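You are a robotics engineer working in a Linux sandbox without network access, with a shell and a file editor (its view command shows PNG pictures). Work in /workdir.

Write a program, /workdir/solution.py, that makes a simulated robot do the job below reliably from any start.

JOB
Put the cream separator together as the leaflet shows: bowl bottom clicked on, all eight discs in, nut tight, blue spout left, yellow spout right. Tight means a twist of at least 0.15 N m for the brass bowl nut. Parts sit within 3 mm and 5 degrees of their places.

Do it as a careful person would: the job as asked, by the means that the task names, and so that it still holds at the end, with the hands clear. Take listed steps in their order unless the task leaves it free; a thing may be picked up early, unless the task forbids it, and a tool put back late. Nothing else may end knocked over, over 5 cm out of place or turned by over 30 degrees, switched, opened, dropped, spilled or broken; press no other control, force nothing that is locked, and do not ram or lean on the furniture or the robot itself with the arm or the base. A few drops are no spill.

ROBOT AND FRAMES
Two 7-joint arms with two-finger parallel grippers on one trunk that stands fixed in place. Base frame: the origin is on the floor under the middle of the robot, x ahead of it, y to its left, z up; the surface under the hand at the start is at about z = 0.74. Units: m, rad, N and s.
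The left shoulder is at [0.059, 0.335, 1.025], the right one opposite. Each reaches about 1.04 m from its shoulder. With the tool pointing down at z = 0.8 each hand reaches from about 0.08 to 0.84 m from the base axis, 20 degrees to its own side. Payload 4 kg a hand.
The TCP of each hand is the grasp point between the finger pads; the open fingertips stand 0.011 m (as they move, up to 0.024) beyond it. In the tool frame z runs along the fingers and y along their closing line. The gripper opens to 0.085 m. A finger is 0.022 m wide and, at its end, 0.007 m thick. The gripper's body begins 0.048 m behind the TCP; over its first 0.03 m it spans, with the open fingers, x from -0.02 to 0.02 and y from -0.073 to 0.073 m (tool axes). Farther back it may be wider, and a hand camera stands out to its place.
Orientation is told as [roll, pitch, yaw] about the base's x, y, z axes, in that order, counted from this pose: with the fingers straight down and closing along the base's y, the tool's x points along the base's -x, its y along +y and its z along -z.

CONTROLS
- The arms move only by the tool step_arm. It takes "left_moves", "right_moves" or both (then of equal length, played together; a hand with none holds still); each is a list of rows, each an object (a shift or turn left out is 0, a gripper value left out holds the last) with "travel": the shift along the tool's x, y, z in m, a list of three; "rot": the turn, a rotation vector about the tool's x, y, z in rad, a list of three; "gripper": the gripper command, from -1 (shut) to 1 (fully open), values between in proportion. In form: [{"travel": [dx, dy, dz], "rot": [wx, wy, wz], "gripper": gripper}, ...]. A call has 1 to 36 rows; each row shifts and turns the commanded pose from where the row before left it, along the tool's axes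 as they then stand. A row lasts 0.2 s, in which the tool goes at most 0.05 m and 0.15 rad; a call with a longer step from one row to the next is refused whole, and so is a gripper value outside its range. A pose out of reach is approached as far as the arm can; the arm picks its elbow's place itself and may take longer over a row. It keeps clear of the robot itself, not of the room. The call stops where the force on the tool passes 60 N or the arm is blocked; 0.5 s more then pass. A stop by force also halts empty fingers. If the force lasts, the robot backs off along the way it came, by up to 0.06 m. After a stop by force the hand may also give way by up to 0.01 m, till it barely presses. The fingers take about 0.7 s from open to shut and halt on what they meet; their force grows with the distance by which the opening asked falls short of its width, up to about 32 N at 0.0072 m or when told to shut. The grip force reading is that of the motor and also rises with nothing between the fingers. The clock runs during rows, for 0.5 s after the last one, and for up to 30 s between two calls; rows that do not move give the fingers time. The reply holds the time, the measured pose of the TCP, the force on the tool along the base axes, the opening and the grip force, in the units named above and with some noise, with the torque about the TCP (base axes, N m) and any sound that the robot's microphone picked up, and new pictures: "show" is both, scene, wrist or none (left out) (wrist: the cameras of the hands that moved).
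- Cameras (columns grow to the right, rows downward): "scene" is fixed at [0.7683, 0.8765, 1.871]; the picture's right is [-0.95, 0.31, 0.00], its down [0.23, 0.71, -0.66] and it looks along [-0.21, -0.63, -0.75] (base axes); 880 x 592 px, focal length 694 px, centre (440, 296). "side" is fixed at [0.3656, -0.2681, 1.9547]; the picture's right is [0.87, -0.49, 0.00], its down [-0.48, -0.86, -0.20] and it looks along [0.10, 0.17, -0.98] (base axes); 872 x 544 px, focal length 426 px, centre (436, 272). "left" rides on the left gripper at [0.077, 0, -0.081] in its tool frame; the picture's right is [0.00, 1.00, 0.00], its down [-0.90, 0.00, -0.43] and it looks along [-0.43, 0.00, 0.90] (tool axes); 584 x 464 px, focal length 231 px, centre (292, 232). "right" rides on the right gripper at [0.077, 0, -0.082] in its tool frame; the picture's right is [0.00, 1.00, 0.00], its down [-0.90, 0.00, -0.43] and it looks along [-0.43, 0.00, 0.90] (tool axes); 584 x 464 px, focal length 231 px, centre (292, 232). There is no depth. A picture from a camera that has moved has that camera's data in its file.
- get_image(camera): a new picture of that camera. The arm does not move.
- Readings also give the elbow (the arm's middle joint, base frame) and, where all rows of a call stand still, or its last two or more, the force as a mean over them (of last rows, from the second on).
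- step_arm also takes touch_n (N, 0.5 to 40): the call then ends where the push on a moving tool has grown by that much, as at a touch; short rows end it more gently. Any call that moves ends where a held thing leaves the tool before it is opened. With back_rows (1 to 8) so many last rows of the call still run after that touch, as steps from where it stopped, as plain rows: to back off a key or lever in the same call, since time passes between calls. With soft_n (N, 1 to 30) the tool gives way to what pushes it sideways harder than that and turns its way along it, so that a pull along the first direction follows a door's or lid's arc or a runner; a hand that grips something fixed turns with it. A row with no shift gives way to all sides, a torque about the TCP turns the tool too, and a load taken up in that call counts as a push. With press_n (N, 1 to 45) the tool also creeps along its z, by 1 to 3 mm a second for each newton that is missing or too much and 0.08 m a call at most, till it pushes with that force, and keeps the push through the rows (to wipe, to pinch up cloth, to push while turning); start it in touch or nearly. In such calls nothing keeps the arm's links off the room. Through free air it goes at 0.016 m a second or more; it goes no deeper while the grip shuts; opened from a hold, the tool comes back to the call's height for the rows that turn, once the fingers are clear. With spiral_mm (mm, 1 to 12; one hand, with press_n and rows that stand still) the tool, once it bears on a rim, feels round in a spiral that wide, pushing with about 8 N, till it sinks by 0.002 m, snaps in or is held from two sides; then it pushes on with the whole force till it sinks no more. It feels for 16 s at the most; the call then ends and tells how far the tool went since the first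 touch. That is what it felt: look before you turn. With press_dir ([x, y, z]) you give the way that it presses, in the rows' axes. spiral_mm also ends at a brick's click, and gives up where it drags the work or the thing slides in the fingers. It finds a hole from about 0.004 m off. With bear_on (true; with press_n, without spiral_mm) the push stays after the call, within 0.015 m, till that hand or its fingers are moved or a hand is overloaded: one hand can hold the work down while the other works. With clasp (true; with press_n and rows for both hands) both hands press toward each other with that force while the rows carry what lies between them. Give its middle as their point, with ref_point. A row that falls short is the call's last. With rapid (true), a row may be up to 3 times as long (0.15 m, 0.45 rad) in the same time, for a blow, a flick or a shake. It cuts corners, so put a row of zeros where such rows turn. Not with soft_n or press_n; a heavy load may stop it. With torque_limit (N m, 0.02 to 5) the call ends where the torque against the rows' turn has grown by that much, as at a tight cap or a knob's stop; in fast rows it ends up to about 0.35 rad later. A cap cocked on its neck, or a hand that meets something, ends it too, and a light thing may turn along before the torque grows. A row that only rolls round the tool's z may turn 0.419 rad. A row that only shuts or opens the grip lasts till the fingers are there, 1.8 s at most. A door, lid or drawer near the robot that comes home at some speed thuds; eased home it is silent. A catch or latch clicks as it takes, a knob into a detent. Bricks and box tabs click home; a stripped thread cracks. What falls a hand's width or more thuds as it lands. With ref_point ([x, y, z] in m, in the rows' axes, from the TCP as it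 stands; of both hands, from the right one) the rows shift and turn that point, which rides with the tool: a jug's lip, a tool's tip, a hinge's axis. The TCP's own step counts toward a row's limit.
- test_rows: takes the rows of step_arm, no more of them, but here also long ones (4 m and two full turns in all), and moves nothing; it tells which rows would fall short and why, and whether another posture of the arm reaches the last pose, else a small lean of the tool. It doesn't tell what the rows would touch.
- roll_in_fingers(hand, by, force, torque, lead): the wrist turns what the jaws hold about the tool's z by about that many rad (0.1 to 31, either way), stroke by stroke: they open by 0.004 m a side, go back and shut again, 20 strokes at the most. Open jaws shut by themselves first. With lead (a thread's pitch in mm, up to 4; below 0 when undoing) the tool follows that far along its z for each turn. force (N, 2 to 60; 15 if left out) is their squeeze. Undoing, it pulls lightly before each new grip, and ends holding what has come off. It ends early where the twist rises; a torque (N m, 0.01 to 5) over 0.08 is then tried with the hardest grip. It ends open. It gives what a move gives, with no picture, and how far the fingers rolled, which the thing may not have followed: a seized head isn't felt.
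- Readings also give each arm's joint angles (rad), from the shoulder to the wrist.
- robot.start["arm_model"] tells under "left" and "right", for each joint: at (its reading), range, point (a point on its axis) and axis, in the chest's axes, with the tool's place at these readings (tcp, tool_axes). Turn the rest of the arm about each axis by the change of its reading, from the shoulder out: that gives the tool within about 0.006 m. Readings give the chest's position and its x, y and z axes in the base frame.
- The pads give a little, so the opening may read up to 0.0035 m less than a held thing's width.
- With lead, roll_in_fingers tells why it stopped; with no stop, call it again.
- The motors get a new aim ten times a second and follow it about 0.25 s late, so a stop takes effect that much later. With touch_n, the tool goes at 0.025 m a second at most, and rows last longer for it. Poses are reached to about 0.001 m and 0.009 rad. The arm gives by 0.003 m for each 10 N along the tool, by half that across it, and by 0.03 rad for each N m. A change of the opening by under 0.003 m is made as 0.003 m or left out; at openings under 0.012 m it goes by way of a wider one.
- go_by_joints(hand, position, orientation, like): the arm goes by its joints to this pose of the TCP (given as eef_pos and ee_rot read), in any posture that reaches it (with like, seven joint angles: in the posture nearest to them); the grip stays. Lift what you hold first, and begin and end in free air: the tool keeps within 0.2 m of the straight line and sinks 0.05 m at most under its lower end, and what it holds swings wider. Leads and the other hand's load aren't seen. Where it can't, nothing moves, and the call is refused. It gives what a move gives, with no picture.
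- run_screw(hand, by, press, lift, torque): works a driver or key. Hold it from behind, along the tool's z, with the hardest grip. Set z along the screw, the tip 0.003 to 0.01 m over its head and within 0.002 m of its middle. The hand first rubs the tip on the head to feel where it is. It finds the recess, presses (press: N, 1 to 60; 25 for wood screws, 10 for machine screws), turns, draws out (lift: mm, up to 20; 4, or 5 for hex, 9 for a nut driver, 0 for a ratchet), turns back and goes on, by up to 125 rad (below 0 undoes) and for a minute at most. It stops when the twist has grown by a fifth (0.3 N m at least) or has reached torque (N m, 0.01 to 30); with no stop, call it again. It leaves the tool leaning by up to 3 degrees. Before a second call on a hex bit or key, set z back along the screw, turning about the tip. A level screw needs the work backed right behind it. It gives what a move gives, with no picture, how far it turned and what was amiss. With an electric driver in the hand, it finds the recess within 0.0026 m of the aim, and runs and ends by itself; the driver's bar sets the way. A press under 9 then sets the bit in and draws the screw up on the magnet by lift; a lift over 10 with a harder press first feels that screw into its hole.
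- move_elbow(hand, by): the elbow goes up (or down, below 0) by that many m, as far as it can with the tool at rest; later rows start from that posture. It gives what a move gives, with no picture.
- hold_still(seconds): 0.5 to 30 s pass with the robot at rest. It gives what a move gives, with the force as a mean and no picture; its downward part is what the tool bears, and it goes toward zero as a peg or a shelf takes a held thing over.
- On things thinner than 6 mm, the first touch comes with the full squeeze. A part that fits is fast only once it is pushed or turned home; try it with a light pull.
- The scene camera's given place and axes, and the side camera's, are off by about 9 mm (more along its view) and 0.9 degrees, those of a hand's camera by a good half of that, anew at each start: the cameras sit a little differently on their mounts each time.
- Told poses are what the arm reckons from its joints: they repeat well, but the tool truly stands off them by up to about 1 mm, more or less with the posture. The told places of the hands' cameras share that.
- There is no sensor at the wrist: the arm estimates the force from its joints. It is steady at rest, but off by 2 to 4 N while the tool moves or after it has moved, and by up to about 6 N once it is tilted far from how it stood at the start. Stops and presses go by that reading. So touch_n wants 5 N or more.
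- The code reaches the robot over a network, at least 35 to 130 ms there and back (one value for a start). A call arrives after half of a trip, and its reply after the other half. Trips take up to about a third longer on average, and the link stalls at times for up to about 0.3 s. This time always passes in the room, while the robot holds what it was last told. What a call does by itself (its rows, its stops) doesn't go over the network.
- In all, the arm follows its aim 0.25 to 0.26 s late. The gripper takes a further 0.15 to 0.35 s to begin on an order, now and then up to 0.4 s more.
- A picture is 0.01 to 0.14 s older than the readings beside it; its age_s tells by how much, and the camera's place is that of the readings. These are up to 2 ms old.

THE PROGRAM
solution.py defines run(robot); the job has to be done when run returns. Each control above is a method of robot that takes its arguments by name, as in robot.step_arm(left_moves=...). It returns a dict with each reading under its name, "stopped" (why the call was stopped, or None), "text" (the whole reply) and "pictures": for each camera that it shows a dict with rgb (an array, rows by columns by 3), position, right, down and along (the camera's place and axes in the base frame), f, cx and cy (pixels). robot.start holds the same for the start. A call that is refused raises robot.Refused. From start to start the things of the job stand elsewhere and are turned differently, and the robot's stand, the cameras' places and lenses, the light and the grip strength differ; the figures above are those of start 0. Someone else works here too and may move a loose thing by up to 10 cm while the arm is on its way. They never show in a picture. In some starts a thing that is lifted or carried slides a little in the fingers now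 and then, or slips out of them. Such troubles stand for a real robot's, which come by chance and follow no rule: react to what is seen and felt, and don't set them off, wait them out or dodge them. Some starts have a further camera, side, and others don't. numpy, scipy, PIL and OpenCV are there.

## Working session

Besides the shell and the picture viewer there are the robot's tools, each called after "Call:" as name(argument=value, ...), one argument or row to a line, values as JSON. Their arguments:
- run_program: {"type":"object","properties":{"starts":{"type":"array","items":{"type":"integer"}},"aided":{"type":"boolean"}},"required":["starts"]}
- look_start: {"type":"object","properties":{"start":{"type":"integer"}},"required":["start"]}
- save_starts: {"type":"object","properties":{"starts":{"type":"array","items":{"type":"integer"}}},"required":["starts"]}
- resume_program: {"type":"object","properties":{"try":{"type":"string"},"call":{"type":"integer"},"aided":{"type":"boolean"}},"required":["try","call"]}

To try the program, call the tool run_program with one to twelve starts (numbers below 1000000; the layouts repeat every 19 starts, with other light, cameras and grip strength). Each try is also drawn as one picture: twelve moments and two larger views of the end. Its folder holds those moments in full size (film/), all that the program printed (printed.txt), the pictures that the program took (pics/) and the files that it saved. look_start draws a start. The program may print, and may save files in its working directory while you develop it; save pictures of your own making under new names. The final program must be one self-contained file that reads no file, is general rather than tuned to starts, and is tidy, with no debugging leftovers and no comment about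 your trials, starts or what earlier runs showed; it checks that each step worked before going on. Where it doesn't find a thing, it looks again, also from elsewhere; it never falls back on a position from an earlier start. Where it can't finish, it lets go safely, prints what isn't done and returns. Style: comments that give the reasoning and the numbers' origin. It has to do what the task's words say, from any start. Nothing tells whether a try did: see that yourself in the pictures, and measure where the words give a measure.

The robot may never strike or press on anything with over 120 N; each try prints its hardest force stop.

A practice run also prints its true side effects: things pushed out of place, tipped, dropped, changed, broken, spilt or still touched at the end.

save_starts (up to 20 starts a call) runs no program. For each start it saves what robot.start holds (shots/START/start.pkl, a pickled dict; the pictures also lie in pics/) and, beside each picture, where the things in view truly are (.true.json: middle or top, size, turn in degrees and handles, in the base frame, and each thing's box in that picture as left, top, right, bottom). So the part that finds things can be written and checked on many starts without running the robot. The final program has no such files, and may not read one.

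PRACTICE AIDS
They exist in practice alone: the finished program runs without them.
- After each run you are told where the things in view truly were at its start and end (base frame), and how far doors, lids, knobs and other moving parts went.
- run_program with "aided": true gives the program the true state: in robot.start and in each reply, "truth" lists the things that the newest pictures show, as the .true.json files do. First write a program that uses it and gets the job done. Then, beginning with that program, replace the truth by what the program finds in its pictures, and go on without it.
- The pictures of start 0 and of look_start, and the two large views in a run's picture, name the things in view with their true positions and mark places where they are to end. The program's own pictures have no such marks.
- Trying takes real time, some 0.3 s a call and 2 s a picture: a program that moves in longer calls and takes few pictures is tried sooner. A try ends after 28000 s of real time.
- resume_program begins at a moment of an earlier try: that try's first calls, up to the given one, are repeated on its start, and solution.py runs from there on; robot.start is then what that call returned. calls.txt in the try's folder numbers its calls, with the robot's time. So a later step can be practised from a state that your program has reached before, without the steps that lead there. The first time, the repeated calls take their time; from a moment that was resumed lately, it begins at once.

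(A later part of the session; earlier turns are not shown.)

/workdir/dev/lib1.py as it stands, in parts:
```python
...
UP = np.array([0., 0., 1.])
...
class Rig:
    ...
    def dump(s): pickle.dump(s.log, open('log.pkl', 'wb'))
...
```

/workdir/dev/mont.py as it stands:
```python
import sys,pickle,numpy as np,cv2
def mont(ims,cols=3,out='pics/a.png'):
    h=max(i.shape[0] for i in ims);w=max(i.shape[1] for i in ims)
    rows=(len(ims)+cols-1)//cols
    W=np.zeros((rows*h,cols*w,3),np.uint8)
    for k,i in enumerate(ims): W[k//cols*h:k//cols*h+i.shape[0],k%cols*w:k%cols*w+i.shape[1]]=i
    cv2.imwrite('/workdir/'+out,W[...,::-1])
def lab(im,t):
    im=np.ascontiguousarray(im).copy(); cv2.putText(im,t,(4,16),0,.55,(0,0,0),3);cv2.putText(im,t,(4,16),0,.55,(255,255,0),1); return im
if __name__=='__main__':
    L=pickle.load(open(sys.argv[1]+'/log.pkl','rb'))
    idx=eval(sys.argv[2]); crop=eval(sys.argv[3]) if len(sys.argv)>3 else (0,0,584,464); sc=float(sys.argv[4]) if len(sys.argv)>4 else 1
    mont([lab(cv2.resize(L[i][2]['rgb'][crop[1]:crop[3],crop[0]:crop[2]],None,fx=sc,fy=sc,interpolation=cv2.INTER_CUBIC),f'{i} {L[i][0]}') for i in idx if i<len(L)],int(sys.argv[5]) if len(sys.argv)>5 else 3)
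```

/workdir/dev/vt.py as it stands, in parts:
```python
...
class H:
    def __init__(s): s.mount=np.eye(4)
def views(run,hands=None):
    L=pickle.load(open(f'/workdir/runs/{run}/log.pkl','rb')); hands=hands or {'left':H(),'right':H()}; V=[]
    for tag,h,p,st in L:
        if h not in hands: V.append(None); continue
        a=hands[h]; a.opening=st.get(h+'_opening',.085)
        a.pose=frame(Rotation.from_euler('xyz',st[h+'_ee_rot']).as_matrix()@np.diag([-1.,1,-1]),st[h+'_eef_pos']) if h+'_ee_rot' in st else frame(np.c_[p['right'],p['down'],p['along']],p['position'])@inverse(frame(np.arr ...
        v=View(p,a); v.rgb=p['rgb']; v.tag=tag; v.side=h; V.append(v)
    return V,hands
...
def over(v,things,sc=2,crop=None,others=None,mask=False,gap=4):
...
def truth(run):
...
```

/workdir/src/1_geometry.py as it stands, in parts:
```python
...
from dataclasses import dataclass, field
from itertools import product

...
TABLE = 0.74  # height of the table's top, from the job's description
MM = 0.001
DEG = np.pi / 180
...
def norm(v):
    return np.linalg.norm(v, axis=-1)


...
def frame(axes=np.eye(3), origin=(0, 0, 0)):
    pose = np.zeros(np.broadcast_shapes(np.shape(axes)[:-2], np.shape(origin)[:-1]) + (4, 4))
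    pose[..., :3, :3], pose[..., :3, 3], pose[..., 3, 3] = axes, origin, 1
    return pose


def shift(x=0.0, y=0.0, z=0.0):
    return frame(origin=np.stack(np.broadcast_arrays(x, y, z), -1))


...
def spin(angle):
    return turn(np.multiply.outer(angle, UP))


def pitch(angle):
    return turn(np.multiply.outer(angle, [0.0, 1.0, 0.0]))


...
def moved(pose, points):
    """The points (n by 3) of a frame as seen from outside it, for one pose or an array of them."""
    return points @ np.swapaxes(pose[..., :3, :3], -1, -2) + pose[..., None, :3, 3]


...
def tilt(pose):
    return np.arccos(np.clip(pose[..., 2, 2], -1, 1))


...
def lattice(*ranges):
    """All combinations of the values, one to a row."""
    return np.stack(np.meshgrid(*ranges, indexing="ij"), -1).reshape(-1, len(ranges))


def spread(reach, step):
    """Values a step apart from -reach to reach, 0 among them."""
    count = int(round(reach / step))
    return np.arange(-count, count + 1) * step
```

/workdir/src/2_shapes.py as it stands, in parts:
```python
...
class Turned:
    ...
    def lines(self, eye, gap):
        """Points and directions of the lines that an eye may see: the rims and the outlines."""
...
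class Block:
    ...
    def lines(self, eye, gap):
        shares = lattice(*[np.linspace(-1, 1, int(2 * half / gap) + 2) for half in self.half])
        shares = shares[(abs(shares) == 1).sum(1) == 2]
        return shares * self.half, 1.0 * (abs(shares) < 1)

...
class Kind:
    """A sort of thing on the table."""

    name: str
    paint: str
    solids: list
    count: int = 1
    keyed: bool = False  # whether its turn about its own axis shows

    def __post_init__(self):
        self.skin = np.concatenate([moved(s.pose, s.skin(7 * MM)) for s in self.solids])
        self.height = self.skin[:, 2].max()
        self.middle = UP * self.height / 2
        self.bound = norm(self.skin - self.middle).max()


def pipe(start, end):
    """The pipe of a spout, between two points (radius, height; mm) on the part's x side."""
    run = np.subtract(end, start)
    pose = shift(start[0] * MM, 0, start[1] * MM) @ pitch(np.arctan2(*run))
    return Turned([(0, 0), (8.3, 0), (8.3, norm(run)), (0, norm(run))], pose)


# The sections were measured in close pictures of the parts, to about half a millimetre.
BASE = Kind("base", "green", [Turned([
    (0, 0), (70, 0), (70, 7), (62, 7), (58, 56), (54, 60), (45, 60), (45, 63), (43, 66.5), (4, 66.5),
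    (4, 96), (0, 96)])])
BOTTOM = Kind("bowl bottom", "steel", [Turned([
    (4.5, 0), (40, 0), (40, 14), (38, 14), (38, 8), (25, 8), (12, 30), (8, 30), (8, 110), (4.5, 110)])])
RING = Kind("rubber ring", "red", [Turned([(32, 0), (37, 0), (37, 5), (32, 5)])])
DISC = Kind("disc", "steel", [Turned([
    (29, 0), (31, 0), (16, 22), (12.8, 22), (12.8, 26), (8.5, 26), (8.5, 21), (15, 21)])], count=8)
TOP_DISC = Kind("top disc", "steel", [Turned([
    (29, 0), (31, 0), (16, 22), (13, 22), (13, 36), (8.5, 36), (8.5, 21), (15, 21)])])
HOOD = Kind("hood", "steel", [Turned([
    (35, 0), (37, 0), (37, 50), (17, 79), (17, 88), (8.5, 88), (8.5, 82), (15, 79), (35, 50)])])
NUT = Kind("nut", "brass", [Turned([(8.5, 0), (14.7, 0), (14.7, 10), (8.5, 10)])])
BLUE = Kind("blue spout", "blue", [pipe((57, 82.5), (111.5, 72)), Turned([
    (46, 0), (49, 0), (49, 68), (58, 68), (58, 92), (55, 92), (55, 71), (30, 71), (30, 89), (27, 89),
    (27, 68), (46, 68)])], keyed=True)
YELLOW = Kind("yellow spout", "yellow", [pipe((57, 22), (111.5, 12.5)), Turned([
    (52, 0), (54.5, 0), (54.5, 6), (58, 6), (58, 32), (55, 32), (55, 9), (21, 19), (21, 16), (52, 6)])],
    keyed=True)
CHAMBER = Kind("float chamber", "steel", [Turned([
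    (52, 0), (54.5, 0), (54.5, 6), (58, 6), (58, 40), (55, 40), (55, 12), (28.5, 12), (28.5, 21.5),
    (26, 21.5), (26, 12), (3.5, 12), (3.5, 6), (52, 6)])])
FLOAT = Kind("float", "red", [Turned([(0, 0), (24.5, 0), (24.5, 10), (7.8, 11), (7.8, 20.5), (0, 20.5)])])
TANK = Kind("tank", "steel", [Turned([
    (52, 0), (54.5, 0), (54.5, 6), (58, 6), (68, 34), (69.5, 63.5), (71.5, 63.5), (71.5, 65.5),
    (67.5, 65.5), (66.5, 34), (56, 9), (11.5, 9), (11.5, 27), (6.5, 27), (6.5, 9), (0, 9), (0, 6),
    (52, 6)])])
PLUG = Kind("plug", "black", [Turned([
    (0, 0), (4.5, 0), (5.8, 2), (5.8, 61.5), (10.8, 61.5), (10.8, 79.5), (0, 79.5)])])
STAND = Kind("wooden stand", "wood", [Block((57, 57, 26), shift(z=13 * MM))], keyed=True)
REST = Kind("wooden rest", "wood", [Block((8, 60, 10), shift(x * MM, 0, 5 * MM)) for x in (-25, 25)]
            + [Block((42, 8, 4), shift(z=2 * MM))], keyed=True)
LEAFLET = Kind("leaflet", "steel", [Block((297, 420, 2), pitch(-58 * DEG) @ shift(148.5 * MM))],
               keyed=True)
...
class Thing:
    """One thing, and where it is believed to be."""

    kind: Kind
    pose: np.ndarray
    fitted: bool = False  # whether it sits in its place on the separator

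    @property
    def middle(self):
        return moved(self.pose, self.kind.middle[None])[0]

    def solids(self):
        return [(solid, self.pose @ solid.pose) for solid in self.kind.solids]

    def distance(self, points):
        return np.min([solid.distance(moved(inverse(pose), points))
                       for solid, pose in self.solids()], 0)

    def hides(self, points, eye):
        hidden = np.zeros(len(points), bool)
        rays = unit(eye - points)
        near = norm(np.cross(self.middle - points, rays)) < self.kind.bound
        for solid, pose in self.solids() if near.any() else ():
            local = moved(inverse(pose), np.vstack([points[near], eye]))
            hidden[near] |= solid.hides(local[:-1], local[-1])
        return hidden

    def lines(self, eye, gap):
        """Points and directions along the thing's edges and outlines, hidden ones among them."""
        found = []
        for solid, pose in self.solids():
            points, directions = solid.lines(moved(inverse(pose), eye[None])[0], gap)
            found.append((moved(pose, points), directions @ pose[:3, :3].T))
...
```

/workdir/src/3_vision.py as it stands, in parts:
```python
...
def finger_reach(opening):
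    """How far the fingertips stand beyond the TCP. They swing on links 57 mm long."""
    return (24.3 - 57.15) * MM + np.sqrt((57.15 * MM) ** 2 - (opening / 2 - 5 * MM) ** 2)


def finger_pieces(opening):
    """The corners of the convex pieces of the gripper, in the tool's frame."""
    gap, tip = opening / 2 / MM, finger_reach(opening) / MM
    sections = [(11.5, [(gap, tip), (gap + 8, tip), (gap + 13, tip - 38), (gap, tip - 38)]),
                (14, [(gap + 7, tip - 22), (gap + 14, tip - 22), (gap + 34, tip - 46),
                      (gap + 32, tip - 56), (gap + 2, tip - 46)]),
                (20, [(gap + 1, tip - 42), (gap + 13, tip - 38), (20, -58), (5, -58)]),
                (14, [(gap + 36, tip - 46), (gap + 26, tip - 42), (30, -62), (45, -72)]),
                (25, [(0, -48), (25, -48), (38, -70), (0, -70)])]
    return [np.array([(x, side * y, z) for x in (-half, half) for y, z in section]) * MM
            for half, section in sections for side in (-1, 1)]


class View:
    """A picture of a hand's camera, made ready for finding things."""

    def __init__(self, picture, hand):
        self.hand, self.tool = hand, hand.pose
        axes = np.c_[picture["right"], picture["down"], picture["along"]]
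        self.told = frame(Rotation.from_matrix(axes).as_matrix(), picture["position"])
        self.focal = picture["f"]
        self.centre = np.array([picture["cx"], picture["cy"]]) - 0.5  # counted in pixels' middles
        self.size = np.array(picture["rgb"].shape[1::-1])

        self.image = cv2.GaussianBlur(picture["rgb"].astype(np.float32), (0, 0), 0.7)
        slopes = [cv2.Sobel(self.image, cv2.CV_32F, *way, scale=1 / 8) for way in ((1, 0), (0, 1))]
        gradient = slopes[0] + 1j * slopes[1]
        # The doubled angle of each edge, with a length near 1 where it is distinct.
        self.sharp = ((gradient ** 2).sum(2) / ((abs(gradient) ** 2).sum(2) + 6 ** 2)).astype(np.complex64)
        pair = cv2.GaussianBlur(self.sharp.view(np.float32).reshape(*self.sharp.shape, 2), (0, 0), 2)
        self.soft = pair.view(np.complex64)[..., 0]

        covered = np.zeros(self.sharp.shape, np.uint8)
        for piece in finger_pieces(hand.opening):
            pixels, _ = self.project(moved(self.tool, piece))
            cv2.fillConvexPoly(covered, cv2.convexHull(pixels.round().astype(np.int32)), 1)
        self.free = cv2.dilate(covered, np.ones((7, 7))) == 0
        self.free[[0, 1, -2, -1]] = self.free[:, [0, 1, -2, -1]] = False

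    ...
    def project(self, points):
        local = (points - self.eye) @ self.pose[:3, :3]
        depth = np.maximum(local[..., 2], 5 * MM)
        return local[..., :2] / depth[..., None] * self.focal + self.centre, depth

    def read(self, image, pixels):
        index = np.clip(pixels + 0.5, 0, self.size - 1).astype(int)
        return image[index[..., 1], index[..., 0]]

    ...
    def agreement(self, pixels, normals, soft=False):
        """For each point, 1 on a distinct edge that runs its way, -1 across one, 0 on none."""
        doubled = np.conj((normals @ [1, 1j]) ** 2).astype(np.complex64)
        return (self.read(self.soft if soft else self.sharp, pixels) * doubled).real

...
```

View /workdir/pics/a.png

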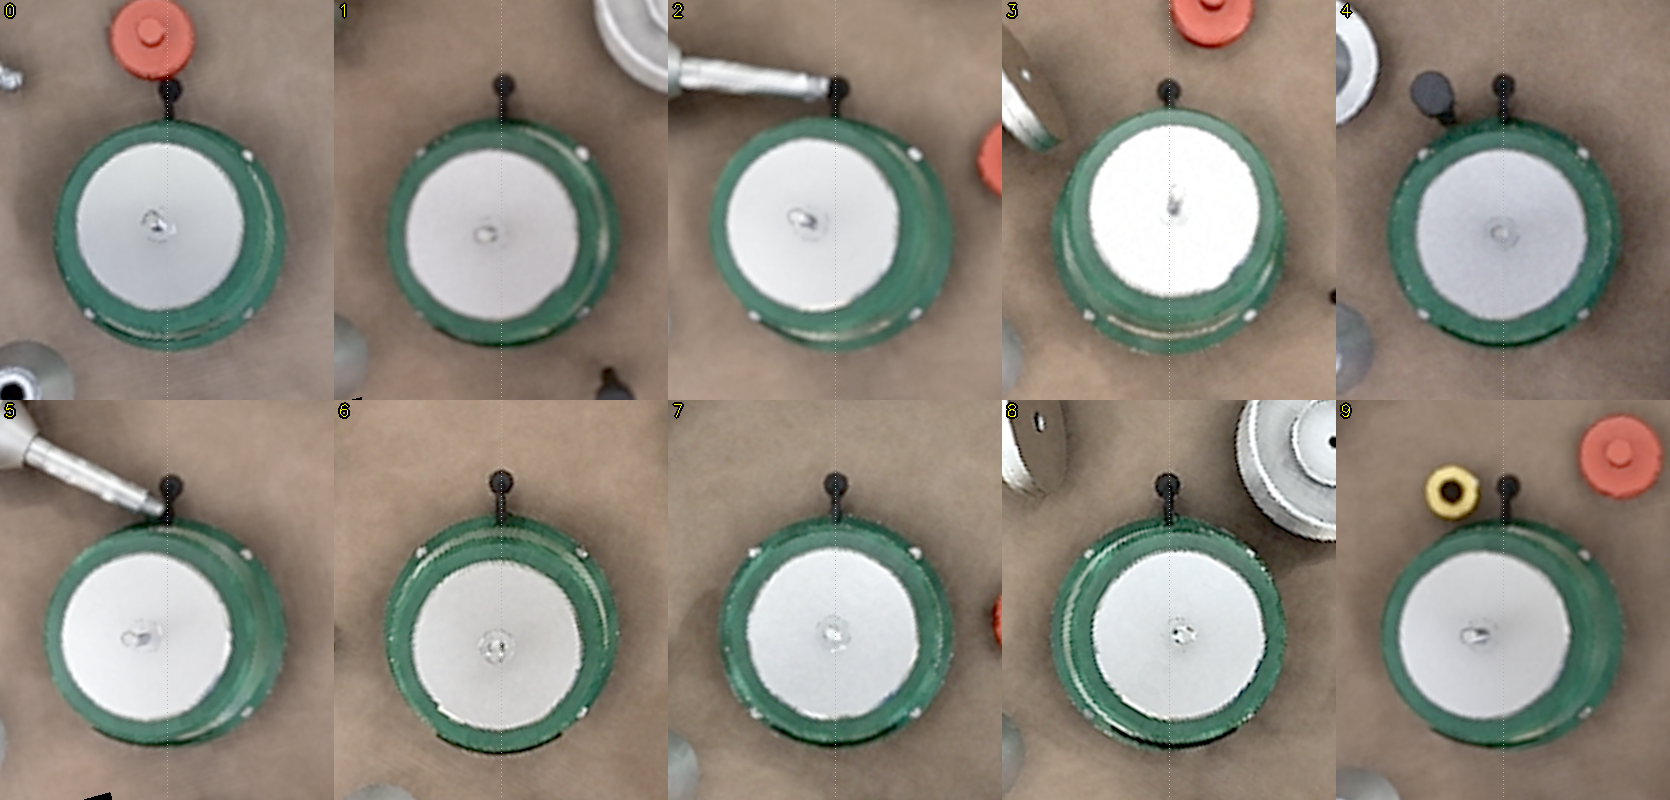

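```bash
cd /workdir && python3 - <<'E'
import re
p='src/3_vision.py'; s=open(p).read()
old=s[s.index('def finger_pieces'):s.index('class View')]
new='''def finger_pieces(opening):
    """The corners of the convex pieces of the gripper, in the tool's frame."""
    gap, tip = opening / 2 / MM, finger_reach(opening) / MM
    # Half the width along x, and the section in y and z: pad, its heel, inner and outer link, palm.
    sections = [(11, [(gap, tip), (gap + 7, tip), (gap + 13, tip - 38), (gap, tip - 38)]),
                (14, [(gap + 2, tip - 38), (gap + 14, tip - 36), (gap + 31, tip - 47),
                      (gap + 29, tip - 56), (gap + 2, tip - 48)]),
                (20, [(gap + 2, tip - 43), (gap + 12, tip - 39), (20, -72), (7, -72)]),
                (14, [(gap + 32, tip - 48), (gap + 20, tip - 48), (30, -72), (gap + 26, -72)]),
                (27, [(0, -63), (25, -63), (38, -72), (0, -72)])]
    return [np.array([(x, side * y, z) for x in (-half, half) for y, z in section]) * MM
            for half, section in sections for side in (-1, 1)]


def ramp(value, none, full):
    return np.clip((value - none) / (full - none), 0, 1)


def paints(red, blue, light):
    """How well colours fit each paint, from 0 to 1.

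    The arguments are the logarithms of red to green, blue to green and brightness, less the same
    of the brown table top; that takes out the camera's cast and the light. The ramps lie between
    the ranges that were measured on the things and on the top.
    """
    return {"table": ramp(np.hypot(red, blue), 0.12, 0.07) * ramp(abs(light), 0.9, 0.6),
            "steel": ramp(blue - red, 0.1, 0.22) * ramp(red, -0.45, -0.3) * ramp(light, -1.1, -0.7),
            "red": ramp(red, 0.12, 0.3) * ramp(blue, -0.5, -0.3),
            "blue": ramp(blue, 0.3, 0.45) * ramp(red, -0.25, -0.4),
            "yellow": ramp(blue, -0.1, -0.25) * ramp(red, 0.25, 0.12),
            "green": ramp(red, -0.3, -0.5) * ramp(blue, 0.3, 0.15),
            "wood": ramp(light, 0.15, 0.4) * ramp(blue, 0.12, 0.04) * ramp(red, 0.15, 0.05),
            "black": ramp(light, -0.4, -0.9) * ramp(red, -0.45, -0.3)}


'''
s=s.replace(old,new)
old=s[s.index("        covered = np.zeros"):s.index("    @property\n    def pose")]
new='''        self.opening = hand.opening
        self.mask_fingers()

        logs = np.log(np.dstack([self.image, self.image.mean(2)]) + 6)
        tones = np.dstack([logs[..., 0] - logs[..., 1], logs[..., 2] - logs[..., 1], logs[..., 3]])
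        brown = self.free & (abs(tones[..., :2] - [0.22, -0.21]) < 0.1).all(2)  # the top, in any cast
        if hand.brown is None or brown.mean() > 0.15:
            hand.brown = np.median(tones[brown], 0)
        self.paints = {name: (fit * self.free).astype(np.float16)
                       for name, fit in paints(*np.moveaxis(tones - hand.brown, 2, 0)).items()}

    def mask_fingers(self):
        """Mark as free what shows the room rather than the gripper or the picture's border."""
        covered = np.zeros(self.sharp.shape, np.uint8)
        for piece in finger_pieces(self.opening):
            pixels, _ = self.project(moved(self.tool, piece))
            cv2.fillConvexPoly(covered, cv2.convexHull(pixels.round().astype(np.int32)), 1)
        self.free = cv2.dilate(covered, np.ones((7, 7))) == 0
        self.free[[0, 1, -2, -1]] = self.free[:, [0, 1, -2, -1]] = False

'''
s=s.replace(old,new)
open(p,'w').write(s)

p='src/2_shapes.py'; s=open(p).read()
s=s.replace('NUT = Kind("nut", "brass"','NUT = Kind("nut", "yellow"')
s=s.replace('''        self.bound = norm(self.skin - self.middle).max()
''','''        self.bound = norm(self.skin - self.middle).max()

    def rests(self):
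        """The poses in which it may lie over the table's origin: upright, then on the long sides
        of its section's hull."""
        poses = [shift(z=TABLE)]
        if isinstance(self.solids[-1], Turned):
            half = self.solids[-1].corners
            hull = cv2.convexHull(np.vstack([half, half * [-1, 1]]).astype(np.float32))[:, 0]
            for corner, side in zip(hull, np.roll(hull, -1, 0) - hull):
                angle = np.arctan2(side[1], side[0]) % (2 * np.pi)
                if 0 < angle < 181 * DEG and norm(side) > 0.5 * self.bound:
                    poses.append(shift(z=TABLE) @ pitch(angle) @ shift(-corner[0], 0, -corner[1]))
        return [shift(*-moved(pose, self.middle[None])[0, :2]) @ pose for pose in poses]
''')
s=s.replace('''    def solids(self):
        return [(solid''','''    @property
    def skin(self):
        return moved(self.pose, self.kind.skin)

    def footprint(self):
        return cv2.convexHull(self.skin[:, :2].astype(np.float32))

    def overlaps(self, other):
        """Whether the two claim the same spot of the table. Things may lie on the wooden ones."""
        if (self.kind.paint == "wood") != (other.kind.paint == "wood"):
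            return False
        if norm(self.middle - other.middle) > self.kind.bound + other.kind.bound:
            return False
        prints = [thing.footprint() / MM for thing in (self, other)]
        return cv2.intersectConvexConvex(*prints)[0] > 0.35 * min(map(cv2.contourArea, prints))

    def solids(self):
        return [(solid''')
open(p,'w').write(s)
E
cat > src/4_search.py <<'E'
def match(thing, views, others, reach, step, soft):
    """Try the thing all over a patch of the table, leave it where it fits best and tell how well."""
    turns = thing.kind.keyed or tilt(thing.pose) > 20 * DEG
    x, y, arc = lattice(spread(reach, step), spread(reach, step), spread(reach * turns, step)).T
    motions = shift(x, y) @ shift(*thing.middle) @ spin(arc / thing.kind.bound) @ shift(*-thing.middle)
    total, count = np.zeros(len(motions)), 20  # the count's start discounts what is barely in view
    for view in views:
        points, normals = view.lines(thing, others, gap=max(4, thing.kind.bound / (12 * MM)))
        total += view.agreement(view.project(moved(motions, points))[0], normals, soft).sum(1)
        count += len(points)
    thing.pose = motions[total.argmax()] @ thing.pose
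    return total.max() / count


def best_views(thing, views, count=3):
    """The views that show the most of the thing, and the largest."""
    def worth(view):
        pixels, depths = view.project(thing.skin[::5])
        return np.mean(view.read(view.free, pixels)) ** 2 / norm(thing.middle - view.eye)

    return [view for view in sorted(views, key=worth, reverse=True)[:count] if worth(view) > 0]


class Colours:
    """The paints that the views agree on in the space over the table, cell by cell."""

    CELL = 6 * MM

    def __init__(self, views):
        # The space spans what the arms reach, up to the top of the highest part.
        ranges = [np.arange(*span, self.CELL) for span in ((0, 0.115), (0.1, 1.15), (-0.9, 0.9))]
        cells = lattice(*ranges)[:, [1, 2, 0]] + TABLE * UP
        self.shape = [len(each) for each in ranges]
        self.floor = cells.reshape(*self.shape, 3)[0]
        self.sights, self.weight, self.maps = [], 1e-6, {}
        for view in views:
            pixels, depths = view.project(cells)
            weight = (view.read(view.free, pixels) / norm(cells - view.eye) ** 2).astype(np.float32)
            self.sights.append((view, pixels[weight > 0].astype(np.float32), weight))
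            self.weight = self.weight + weight

    def paint(self, name):
        if name not in self.maps:
            total = np.zeros_like(self.weight)
            for view, pixels, weight in self.sights:
                total[weight > 0] += view.read(view.paints[name], pixels) * weight[weight > 0]
            self.maps[name] = (total / self.weight).reshape(self.shape)
        return self.maps[name]

    def table(self):
        """The corners of the table's top: the rectangle round the largest brown patch."""
        brown = cv2.morphologyEx(np.uint8(self.paint("table")[0] > 0.6), cv2.MORPH_OPEN, np.ones((7, 7)))
        _, labels, sizes, _ = cv2.connectedComponentsWithStats(brown)
        patch = self.floor[labels == 1 + sizes[1:, cv2.CC_STAT_AREA].argmax(), :2]
        return cv2.boxPoints(cv2.minAreaRect(patch.astype(np.float32)))

    def vote(self, kind, pose):
        """For each spot, how much of the kind's paint lies on it there, less what lies round it."""
        paint = self.paint(kind.paint)
        cells = np.round((moved(pose, kind.skin) - TABLE * UP) / self.CELL).astype(int)
        cells = cells[cells[:, 2] < len(paint)]
        size = abs(cells[:, :2]).max() + 4
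        covered = np.zeros((2 * size + 1, 2 * size + 1), np.uint8)
        covered[cells[:, 0] + size, cells[:, 1] + size] = 1
        halo = np.float32(cv2.dilate(covered, np.ones((7, 7))) - cv2.dilate(covered, np.ones((3, 3))))
        sample = np.random.default_rng(0).permutation(cells)[:150]
        on = sum(np.roll(paint[max(z, 0)], (-x, -y), (0, 1)) for x, y, z in sample) / len(sample)
        return on - 0.6 * cv2.filter2D(paint[0], -1, halo / halo.sum())

    def guesses(self, kind, rest, table):
        """The poses on the table that the colours speak for, the likeliest first."""
        turns = kind.keyed or tilt(rest) > 20 * DEG
        poses = spin(np.arange(0, 360, 10 if turns else 360) * DEG) @ rest
        votes = np.array([self.vote(kind, pose) for pose in poses])
        best = votes.max(0)
        peaks = np.argwhere((best == maximum_filter(best, 7)) & (best > 0.15))
        peaks = sorted(map(tuple, peaks), key=lambda cell: -best[cell])
        return [shift(*self.floor[cell][:2]) @ poses[votes[:, cell[0], cell[1]].argmax()]
                for cell in peaks if inside(table, self.floor[cell]) > -20 * MM]


def inside(outline, point):
    """How far the point lies inside the outline; below 0 outside."""
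    return cv2.pointPolygonTest(outline, (float(point[0]), float(point[1])), True)


def find(wanted, views, known, table):
    """Search the views for things of the wanted kinds, beside the known ones."""
    colours, wanted, found = Colours(views), list(wanted), []
    for rests in (slice(1), slice(1, None)):
        scored = []
        for kind in dict.fromkeys(wanted):
            for rest in kind.rests()[rests]:
                guesses = [Thing(kind, pose) for pose in colours.guesses(kind, rest, table)]
                guesses = [guess for guess in guesses if not any(map(guess.overlaps, known + found))]
                for guess in guesses[:5 + 2 * kind.count]:
                    seen = best_views(guess, views)
                    match(guess, seen, known + found, max(15 * MM, kind.bound / 6), max(3 * MM, kind.bound / 40), soft=True)
                    scored.append((match(guess, seen, known + found, 3 * MM, MM, soft=False), guess))
        for score, guess in sorted(scored, key=lambda pair: -pair[0]):
            guess.score = score; LOG.append(guess)
            if score > 0.35 and guess.kind in wanted and not any(map(guess.overlaps, known + found)):
                wanted.remove(guess.kind)
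                found.append(guess)
    return found


E
sed -i 's/\[1-3\]_/[1-4]_/; s/def __init__(s): s.mount=np.eye(4)/def __init__(s): s.mount=np.eye(4); s.brown=None/' dev/vt.py
cd dev && cat > t16.py <<'E'
import vt
from vt import *
for k in (BOTTOM,DISC,HOOD,PLUG,NUT,RING,FLOAT,TANK,BLUE,YELLOW,CHAMBER,TOP_DISC): print(k.name,[(round(tilt(p)/DEG),round((moved(p,k.skin)[:,2].min()-.74)*1000,1)) for p in k.rests()])
ALL=[BASE,LEAFLET,STAND,REST,BOTTOM,RING]+[DISC]*8+[TOP_DISC,HOOD,NUT,BLUE,YELLOW,CHAMBER,FLOAT,TANK,PLUG]
ims=[]
for s in eval(sys.argv[1]):
    V,hs=views(f'008_start{s}'); M=pickle.load(open(f'/workdir/runs/008_start{s}/mount.pkl','rb'))
    for h in hs: hs[h].mount=M[h]
    vs=[V[i] for i in (2,3,4,11,12,13,1,10)]
    for v in vs: v.mask_fingers()
    t0=time.time(); tb=Colours(vs).table(); vt.LOG=[]
    F=find(ALL,vs,[],tb); print(s,tb.min(0),tb.max(0),round(time.time()-t0,1),'missing',[k.name for k in set(ALL) if sum(f.kind is k for f in F)<k.count])
    print('  ',' '.join(f'{k.name[:8]}:'+','.join('%.2f'%f.score for f in F if f.kind is k)+'/'+','.join(['%.2f'%g.score for g in vt.LOG if g.kind is k and g not in F][:1]) for k in dict.fromkeys(ALL)))
    print('   err',[round(min([norm(f.middle-t.middle) for f in F if f.kind is t.kind]+[9])*1000,1) for t in truth(f'008_start{s}')])
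    ims+=[over(V[i],F,1.5,mask=True) for i in (3,12)]
mont(ims,2)
E
python3 t16.py 19,22
```

```text
bowl bottom [(0, np.float64(0.0)), (108, np.float64(-0.0))]
disc [(0, np.float64(0.0)), (124, np.float64(-0.0)), (180, np.float64(-0.0))]
hood [(0, np.float64(0.0)), (118, np.float64(-0.0)), (180, np.float64(-0.0)), (90, np.float64(-0.0))]
plug [(0, np.float64(0.0)), (180, np.float64(-0.0)), (85, np.float64(-0.0))]
nut [(0, np.float64(0.0)), (180, np.float64(-0.0)), (90, np.float64(-0.0))]
rubber ring [(0, np.float64(0.0)), (180, np.float64(-0.0))]
float [(0, np.float64(0.0)), (148, np.float64(-0.0)), (180, np.float64(-0.0))]
tank [(0, np.float64(0.0)), (180, np.float64(-0.0))]
blue spout [(0, np.float64(0.0)), (180, np.float64(-0.0)), (82, np.float64(-53.0))]
yellow spout [(0, np.float64(0.0)), (180, np.float64(-0.0))]
float chamber [(0, np.float64(0.0)), (180, np.float64(-0.0)), (90, np.float64(-0.0))]
top disc [(0, np.float64(0.0)), (117, np.float64(-0.0)), (180, np.float64(-0.0))]
19 [ 0.393  -0.7689] [1.0714 0.5108] 4.9 missing ['leaflet']
   base:0.68/0.11 leaflet:/0.42 wooden s:0.70/0.36 wooden r:0.66/0.32 bowl bot:0.51/0.33 rubber r:0.78/0.33 disc:0.78,0.75,0.73,0.72,0.71,0.70,0.69,0.66/0.63 top disc:0.70/0.76 hood:0.66/0.29 nut:0.75/0.32 blue spo:0.75/0.08 yellow s:0.82/0.12 float ch:0.78/0.23 float:0.67/0.28 tank:0.71/0.35 plug:0.69/0.21
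   err [np.float64(1.0), np.float64(0.0), np.float64(1.0), np.float64(0.0), np.float64(1.0), np.float64(1.0), np.float64(1.0), np.float64(1.4), np.float64(2.8), np.float64(2.2), np.float64(1.4), np.float64(0.9), np.float64(2.7), np.float64(4.1), np.float64(1.0), np.float64(2.8)]
22 [ 0.406 -0.612] [1.03  0.654] 6.2 missing ['bowl bottom']
   base:0.66/ leaflet:0.37/0.37 wooden s:0.80/0.40 wooden r:0.59/0.44 bowl bot:/0.34 rubber r:0.68/0.50 disc:0.78,0.75,0.74,0.74,0.74,0.74,0.70,0.70/0.54 top disc:0.72/0.70 hood:0.36/0.37 nut:0.79/0.24 blue spo:0.66/0.20 yellow s:0.82/0.15 float ch:0.79/0.21 float:0.72/0.26 tank:0.79/0.40 plug:0.63/0.18
   err [np.float64(3.6), np.float64(1.0), np.float64(1.0), np.float64(0.0), np.float64(2.0), np.float64(1.4), np.float64(0.0), np.float64(0.0), np.float64(1.0), np.float64(1.0), np.float64(318.3), np.float64(0.2), np.float64(0.6), np.float64(0.0), np.float64(0.0), np.float64(1.0)]
```

View /workdir/pics/a.png

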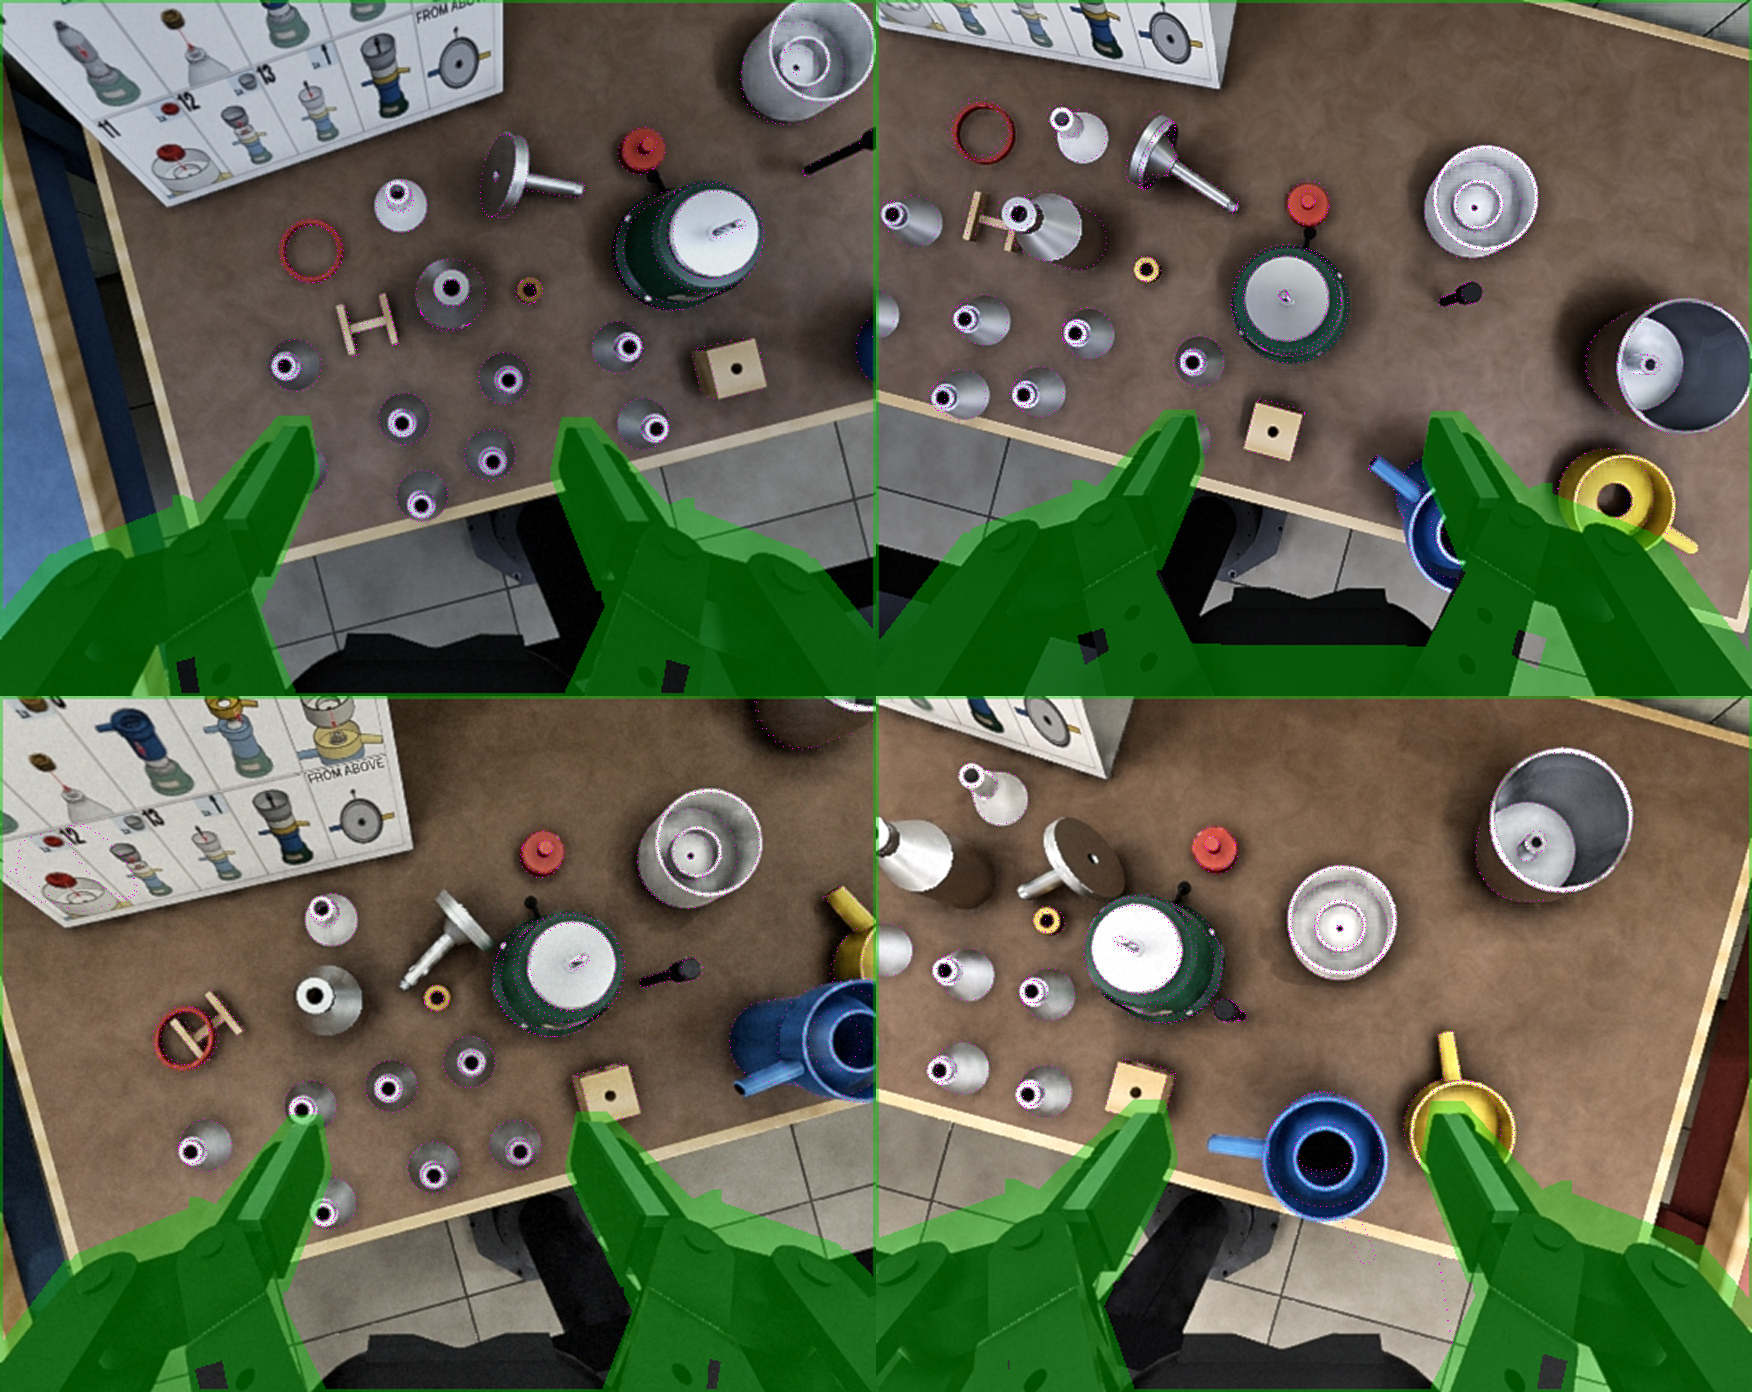

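```bash
cd /workdir && python3 - <<'E'
p='src/2_shapes.py'; s=open(p).read()
s=s.replace("    keyed: bool = False  # whether its turn about its own axis shows","    span: float = 0  # degrees of turn about its own axis that have to be told apart")
s=s.replace("(27, 68), (46, 68)])], keyed=True)","(27, 68), (46, 68)])], span=360)").replace("(52, 6)])],\n    keyed=True)","(52, 6)])],\n    span=360)")
s=s.replace("shift(z=13 * MM))], keyed=True)","shift(z=13 * MM))], span=90)").replace("shift(z=2 * MM))], keyed=True)","shift(z=2 * MM))], span=180)").replace("               keyed=True)","               span=60)  # it faces the reader")
s=s.replace('"top disc", "steel"','"top disc", "white"').replace('"float chamber", "steel"','"float chamber", "white"').replace('"leaflet", "steel"','"leaflet", "white"')
s=s.replace("                if 0 < angle < 181 * DEG and norm(side) > 0.5 * self.bound:\n                    poses.append(shift(z=TABLE) @ pitch(angle) @ shift(-corner[0], 0, -corner[1]))",
"""                pose = pitch(angle) @ shift(-corner[0], 0, -corner[1])
                if 0 < angle < 181 * DEG and norm(side) > 0.5 * self.bound \\
                        and moved(pose, self.skin)[:, 2].min() > -MM:
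                    poses.append(shift(z=TABLE) @ pose)""")
open(p,'w').write(s)
p='src/3_vision.py'; s=open(p).read()
s=s.replace('''    return {"table"''','''    grey = ramp(blue - red, 0.1, 0.22) * ramp(red, -0.45, -0.3)
    return {"table"''').replace('''"steel": ramp(blue - red, 0.1, 0.22) * ramp(red, -0.45, -0.3) * ramp(light, -1.1, -0.7),''','''"steel": grey * ramp(light, -1.1, -0.7),
            "white": grey * ramp(light, 0.1, 0.55),''')
open(p,'w').write(s)
p='src/4_search.py'; s=open(p).read()
s=s.replace("turns = thing.kind.keyed or tilt","turns = thing.kind.span > 0 or tilt")
s=s.replace("less what lies round it.","with bare table round it.")
s=s.replace("return on - 0.6 * cv2.filter2D(paint[0], -1, halo / halo.sum())","return on * (0.2 + cv2.filter2D(self.paint(\"table\")[0], -1, halo / halo.sum()))")
s=s.replace('''        turns = kind.keyed or tilt(rest) > 20 * DEG
        poses = spin(np.arange(0, 360, 10 if turns else 360) * DEG) @ rest''','''        span = 360 if 20 * DEG < tilt(rest) < 160 * DEG else kind.span
        poses = spin(spread(span / 2, 10) * DEG) @ rest''').replace("best > 0.15","best > 0.08")
old=s[s.index("def find("):]
new='''def find(wanted, views, known, table):
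    """Search the views for things of the wanted kinds, beside the known ones.

    The colours give guesses and the edges judge them. Each round takes the best ones, which
    leaves fewer false guesses for the next. Things that lie are looked for last.
    """
    colours, wanted, found = Colours(views), list(wanted), []
    for rests, least in ((slice(1), 0.55), (slice(1), 0.5), (slice(None), 0.42)):
        scored = []
        for kind in dict.fromkeys(wanted):
            for rest in kind.rests()[rests]:
                guesses = (Thing(kind, pose) for pose in colours.guesses(kind, rest, table))
                guesses = (guess for guess in guesses if not any(map(guess.overlaps, known + found)))
                for guess in islice(guesses, 4 + 2 * wanted.count(kind)):
                    seen, step = best_views(guess, views), max(3 * MM, kind.bound / 40)
                    match(guess, seen[:3], known + found, 5 * step, step, soft=True)
                    scored.append((match(guess, seen, known + found, step, step / 3, soft=False), guess))
        for score, guess in sorted(scored, key=lambda pair: -pair[0]):
            guess.score = score; LOG.append(guess)
            if score > least and guess.kind in wanted and not any(map(guess.overlaps, known + found)):
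                wanted.remove(guess.kind)
                found.append(guess)
    return found


'''
s=s.replace(old,new).replace("count=3):","count=5):")
open(p,'w').write(s)
p='src/1_geometry.py'; s=open(p).read()
s=s.replace("import product","import islice, product")
open(p,'w').write(s)
E
sed -i 's/k.keyed/(k.span>0)/' dev/vt.py
cd dev && cat > t16.py <<'E'
import vt
from vt import *
ALL=[BASE,LEAFLET,STAND,REST,BOTTOM,RING]+[DISC]*8+[TOP_DISC,HOOD,NUT,BLUE,YELLOW,CHAMBER,FLOAT,TANK,PLUG]
ims=[]
for s in eval(sys.argv[1]):
    V,hs=views(f'008_start{s}'); M=pickle.load(open(f'/workdir/runs/008_start{s}/mount.pkl','rb'))
    for h in hs: hs[h].mount=M[h]
    vs=[V[i] for i in (2,3,4,11,12,13,1,10)]
    for v in vs: v.mask_fingers()
    t0=time.time(); tb=Colours(vs).table(); vt.LOG=[]
    F=find(ALL,vs,[],tb); print(s,tb.min(0),tb.max(0),round(time.time()-t0,1),'missing',[k.name for k in set(ALL) if sum(f.kind is k for f in F)<k.count],'err %.1f'%max([min([norm(f.middle-t.middle) for f in F if f.kind is t.kind]+[9])*1000 for t in truth(f'008_start{s}')]))
    def riv(f): return max([g.score for g in vt.LOG if g.kind is not f.kind and g.overlaps(f)]+[0])
    def oth(k): return max([g.score for g in vt.LOG if g.kind is k and not any(g.overlaps(f) for f in F if f.kind is k)]+[0])
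    print('  ',' '.join(f'{k.name[-6:]}:%d/%d/%d'%(100*min([f.score for f in F if f.kind is k]+[9]),100*min([f.score-riv(f) for f in F if f.kind is k]+[9]),100*oth(k)) for k in dict.fromkeys(ALL)))
    pickle.dump([(f.kind.name,f.pose) for f in F],open(f'/workdir/runs/008_start{s}/found.pkl','wb'))
    ims+=[over(V[3],F,2,gap=2)[:640]]
mont(ims[:6],2)
E
python3 t16.py 'range(19,29)'
```

```text
19 [ 0.393  -0.7689] [1.0714 0.5108] 4.7 missing [] err 3.2
   base:67/67/11 eaflet:62/39/0  stand:73/42/24 n rest:63/39/30 bottom:44/36/28 r ring:77/46/33 disc:60/58/56 p disc:68/11/23 hood:62/43/28 nut:75/63/25  spout:74/74/4  spout:74/49/11 hamber:76/40/23 float:68/34/30 tank:69/69/35 plug:69/69/19
20 [ 0.358 -0.762] [1.012 0.498] 4.5 missing [] err 1.5
   base:66/66/10 eaflet:70/45/18  stand:77/49/14 n rest:72/72/28 bottom:57/44/31 r ring:84/49/45 disc:68/18/62 p disc:75/13/53 hood:70/50/29 nut:79/69/20  spout:69/69/7  spout:74/53/10 hamber:76/39/33 float:67/22/34 tank:74/41/37 plug:65/55/13
21 [ 0.406 -0.714] [1.066 0.126] 7.7 missing ['hood', 'disc', 'rubber ring', 'wooden rest'] err 9000.0
   base:67/53/10 eaflet:42/10/19  stand:76/45/22 n rest:900/900/31 bottom:60/35/28 r ring:900/900/43 disc:55/44/58 p disc:75/17/24 hood:900/900/32 nut:69/55/12  spout:70/70/0  spout:78/66/14 hamber:78/38/34 float:67/23/0 tank:72/38/40 plug:68/68/15
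22 [ 0.406 -0.612] [1.03  0.654] 4.4 missing [] err 3.6
   base:65/65/9 eaflet:61/30/20  stand:81/43/18 n rest:56/56/38 bottom:59/49/29 r ring:65/38/49 disc:70/52/50 p disc:74/23/30 hood:69/50/31 nut:78/68/17  spout:70/70/9  spout:80/62/8 hamber:80/42/21 float:73/23/26 tank:78/63/38 plug:66/66/16
23 [ 0.31 -0.66] [0.97  0.186] 7.0 missing ['disc', 'leaflet', 'rubber ring', 'wooden rest'] err 9000.0
   base:64/50/6 eaflet:900/900/34  stand:68/32/14 n rest:900/900/36 bottom:70/42/30 r ring:900/900/44 disc:70/17/58 p disc:76/18/55 hood:71/51/30 nut:76/66/12  spout:76/76/0  spout:85/72/10 hamber:79/42/28 float:71/27/10 tank:75/47/37 plug:49/35/16
24 [ 0.358 -0.702] [ 1.012 -0.018] 9.3 missing ['plug', 'hood', 'disc', 'leaflet', 'rubber ring', 'wooden rest', 'nut'] err 9000.0
   base:63/36/7 eaflet:900/900/28  stand:71/40/13 n rest:900/900/31 bottom:45/25/29 r ring:900/900/48 disc:47/33/39 p disc:44/5/27 hood:900/900/26 nut:900/900/33  spout:65/50/0  spout:66/37/6 hamber:66/33/32 float:68/20/0 tank:50/18/32 plug:900/900/19
25 [ 0.256 -0.66 ] [0.892 0.6  ] 3.8 missing [] err 1.4
   base:60/31/0 eaflet:73/49/18  stand:70/42/27 n rest:69/69/27 bottom:69/43/27 r ring:83/48/45 disc:58/22/59 p disc:75/16/47 hood:66/48/25 nut:75/75/21  spout:68/68/11  spout:78/57/29 hamber:75/43/26 float:68/23/34 tank:71/44/31 plug:66/66/12
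26 [ 0.304 -0.66 ] [0.964 0.6  ] 4.7 missing [] err 2.2
   base:65/65/10 eaflet:65/45/0  stand:70/45/25 n rest:61/36/24 bottom:60/41/31 r ring:81/40/46 disc:69/14/57 p disc:74/17/58 hood:67/47/26 nut:77/65/27  spout:67/67/13  spout:83/56/11 hamber:78/33/29 float:70/23/40 tank:77/48/34 plug:61/61/19
27 [ 0.31  -0.708] [0.964 0.552] 5.3 missing ['wooden rest'] err 1.4
   base:63/63/31 eaflet:66/41/0  stand:79/46/13 n rest:900/900/33 bottom:57/41/29 r ring:75/58/48 disc:71/13/62 p disc:76/14/60 hood:71/49/24 nut:76/65/15  spout:68/68/8  spout:80/65/11 hamber:78/43/28 float:68/20/16 tank:69/40/34 plug:69/66/15
28 [ 0.358 -0.708] [1.018 0.102] 9.6 missing ['plug', 'hood', 'disc', 'leaflet', 'rubber ring', 'wooden rest', 'top disc'] err 9000.0
   base:67/52/11 eaflet:900/900/41  stand:76/42/17 n rest:900/900/34 bottom:50/20/30 r ring:900/900/40 disc:73/16/35 p disc:900/900/57 hood:900/900/30 nut:80/64/20  spout:69/54/0  spout:81/61/9 hamber:77/42/34 float:71/31/0 tank:72/37/34 plug:900/900/22
```

```bash
cd /workdir/dev && cat > t17.py <<'E'
from vt import *
ims=[]
for s in (21,23,24,28):
    V,hs=views(f'008_start{s}'); M=pickle.load(open(f'/workdir/runs/008_start{s}/mount.pkl','rb'))
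    for h in hs: hs[h].mount=M[h]; print(s,h,hs[h].brown)
    vs=[V[i] for i in (2,3,4,11,12,13,1,10)]
    c=Colours(vs); ims+=[V[3].rgb,np.uint8(np.dstack([V[3].paints[k] for k in('table','white','steel')])*255),cv2.resize(np.uint8(np.dstack([c.paint(k)[0] for k in('table','white','steel')])*255)[::-1,::-1],None,fx=1.9,fy=1.9)]
mont([cv2.resize(i,None,fx=.7,fy=.7) for i in ims],3)
E
python3 t17.py
```

```text
21 left [ 0.2174 -0.1755  4.604 ]
21 right [ 0.2048 -0.1825  4.7233]
23 left [ 0.221  -0.16    4.6214]
23 right [ 0.1912 -0.1526  4.4768]
24 left [ 0.2488 -0.1654  4.9198]
24 right [ 0.2189 -0.1755  4.7315]
28 left [ 0.2505 -0.2122  4.7281]
28 right [ 0.2174 -0.1927  4.5858]
```

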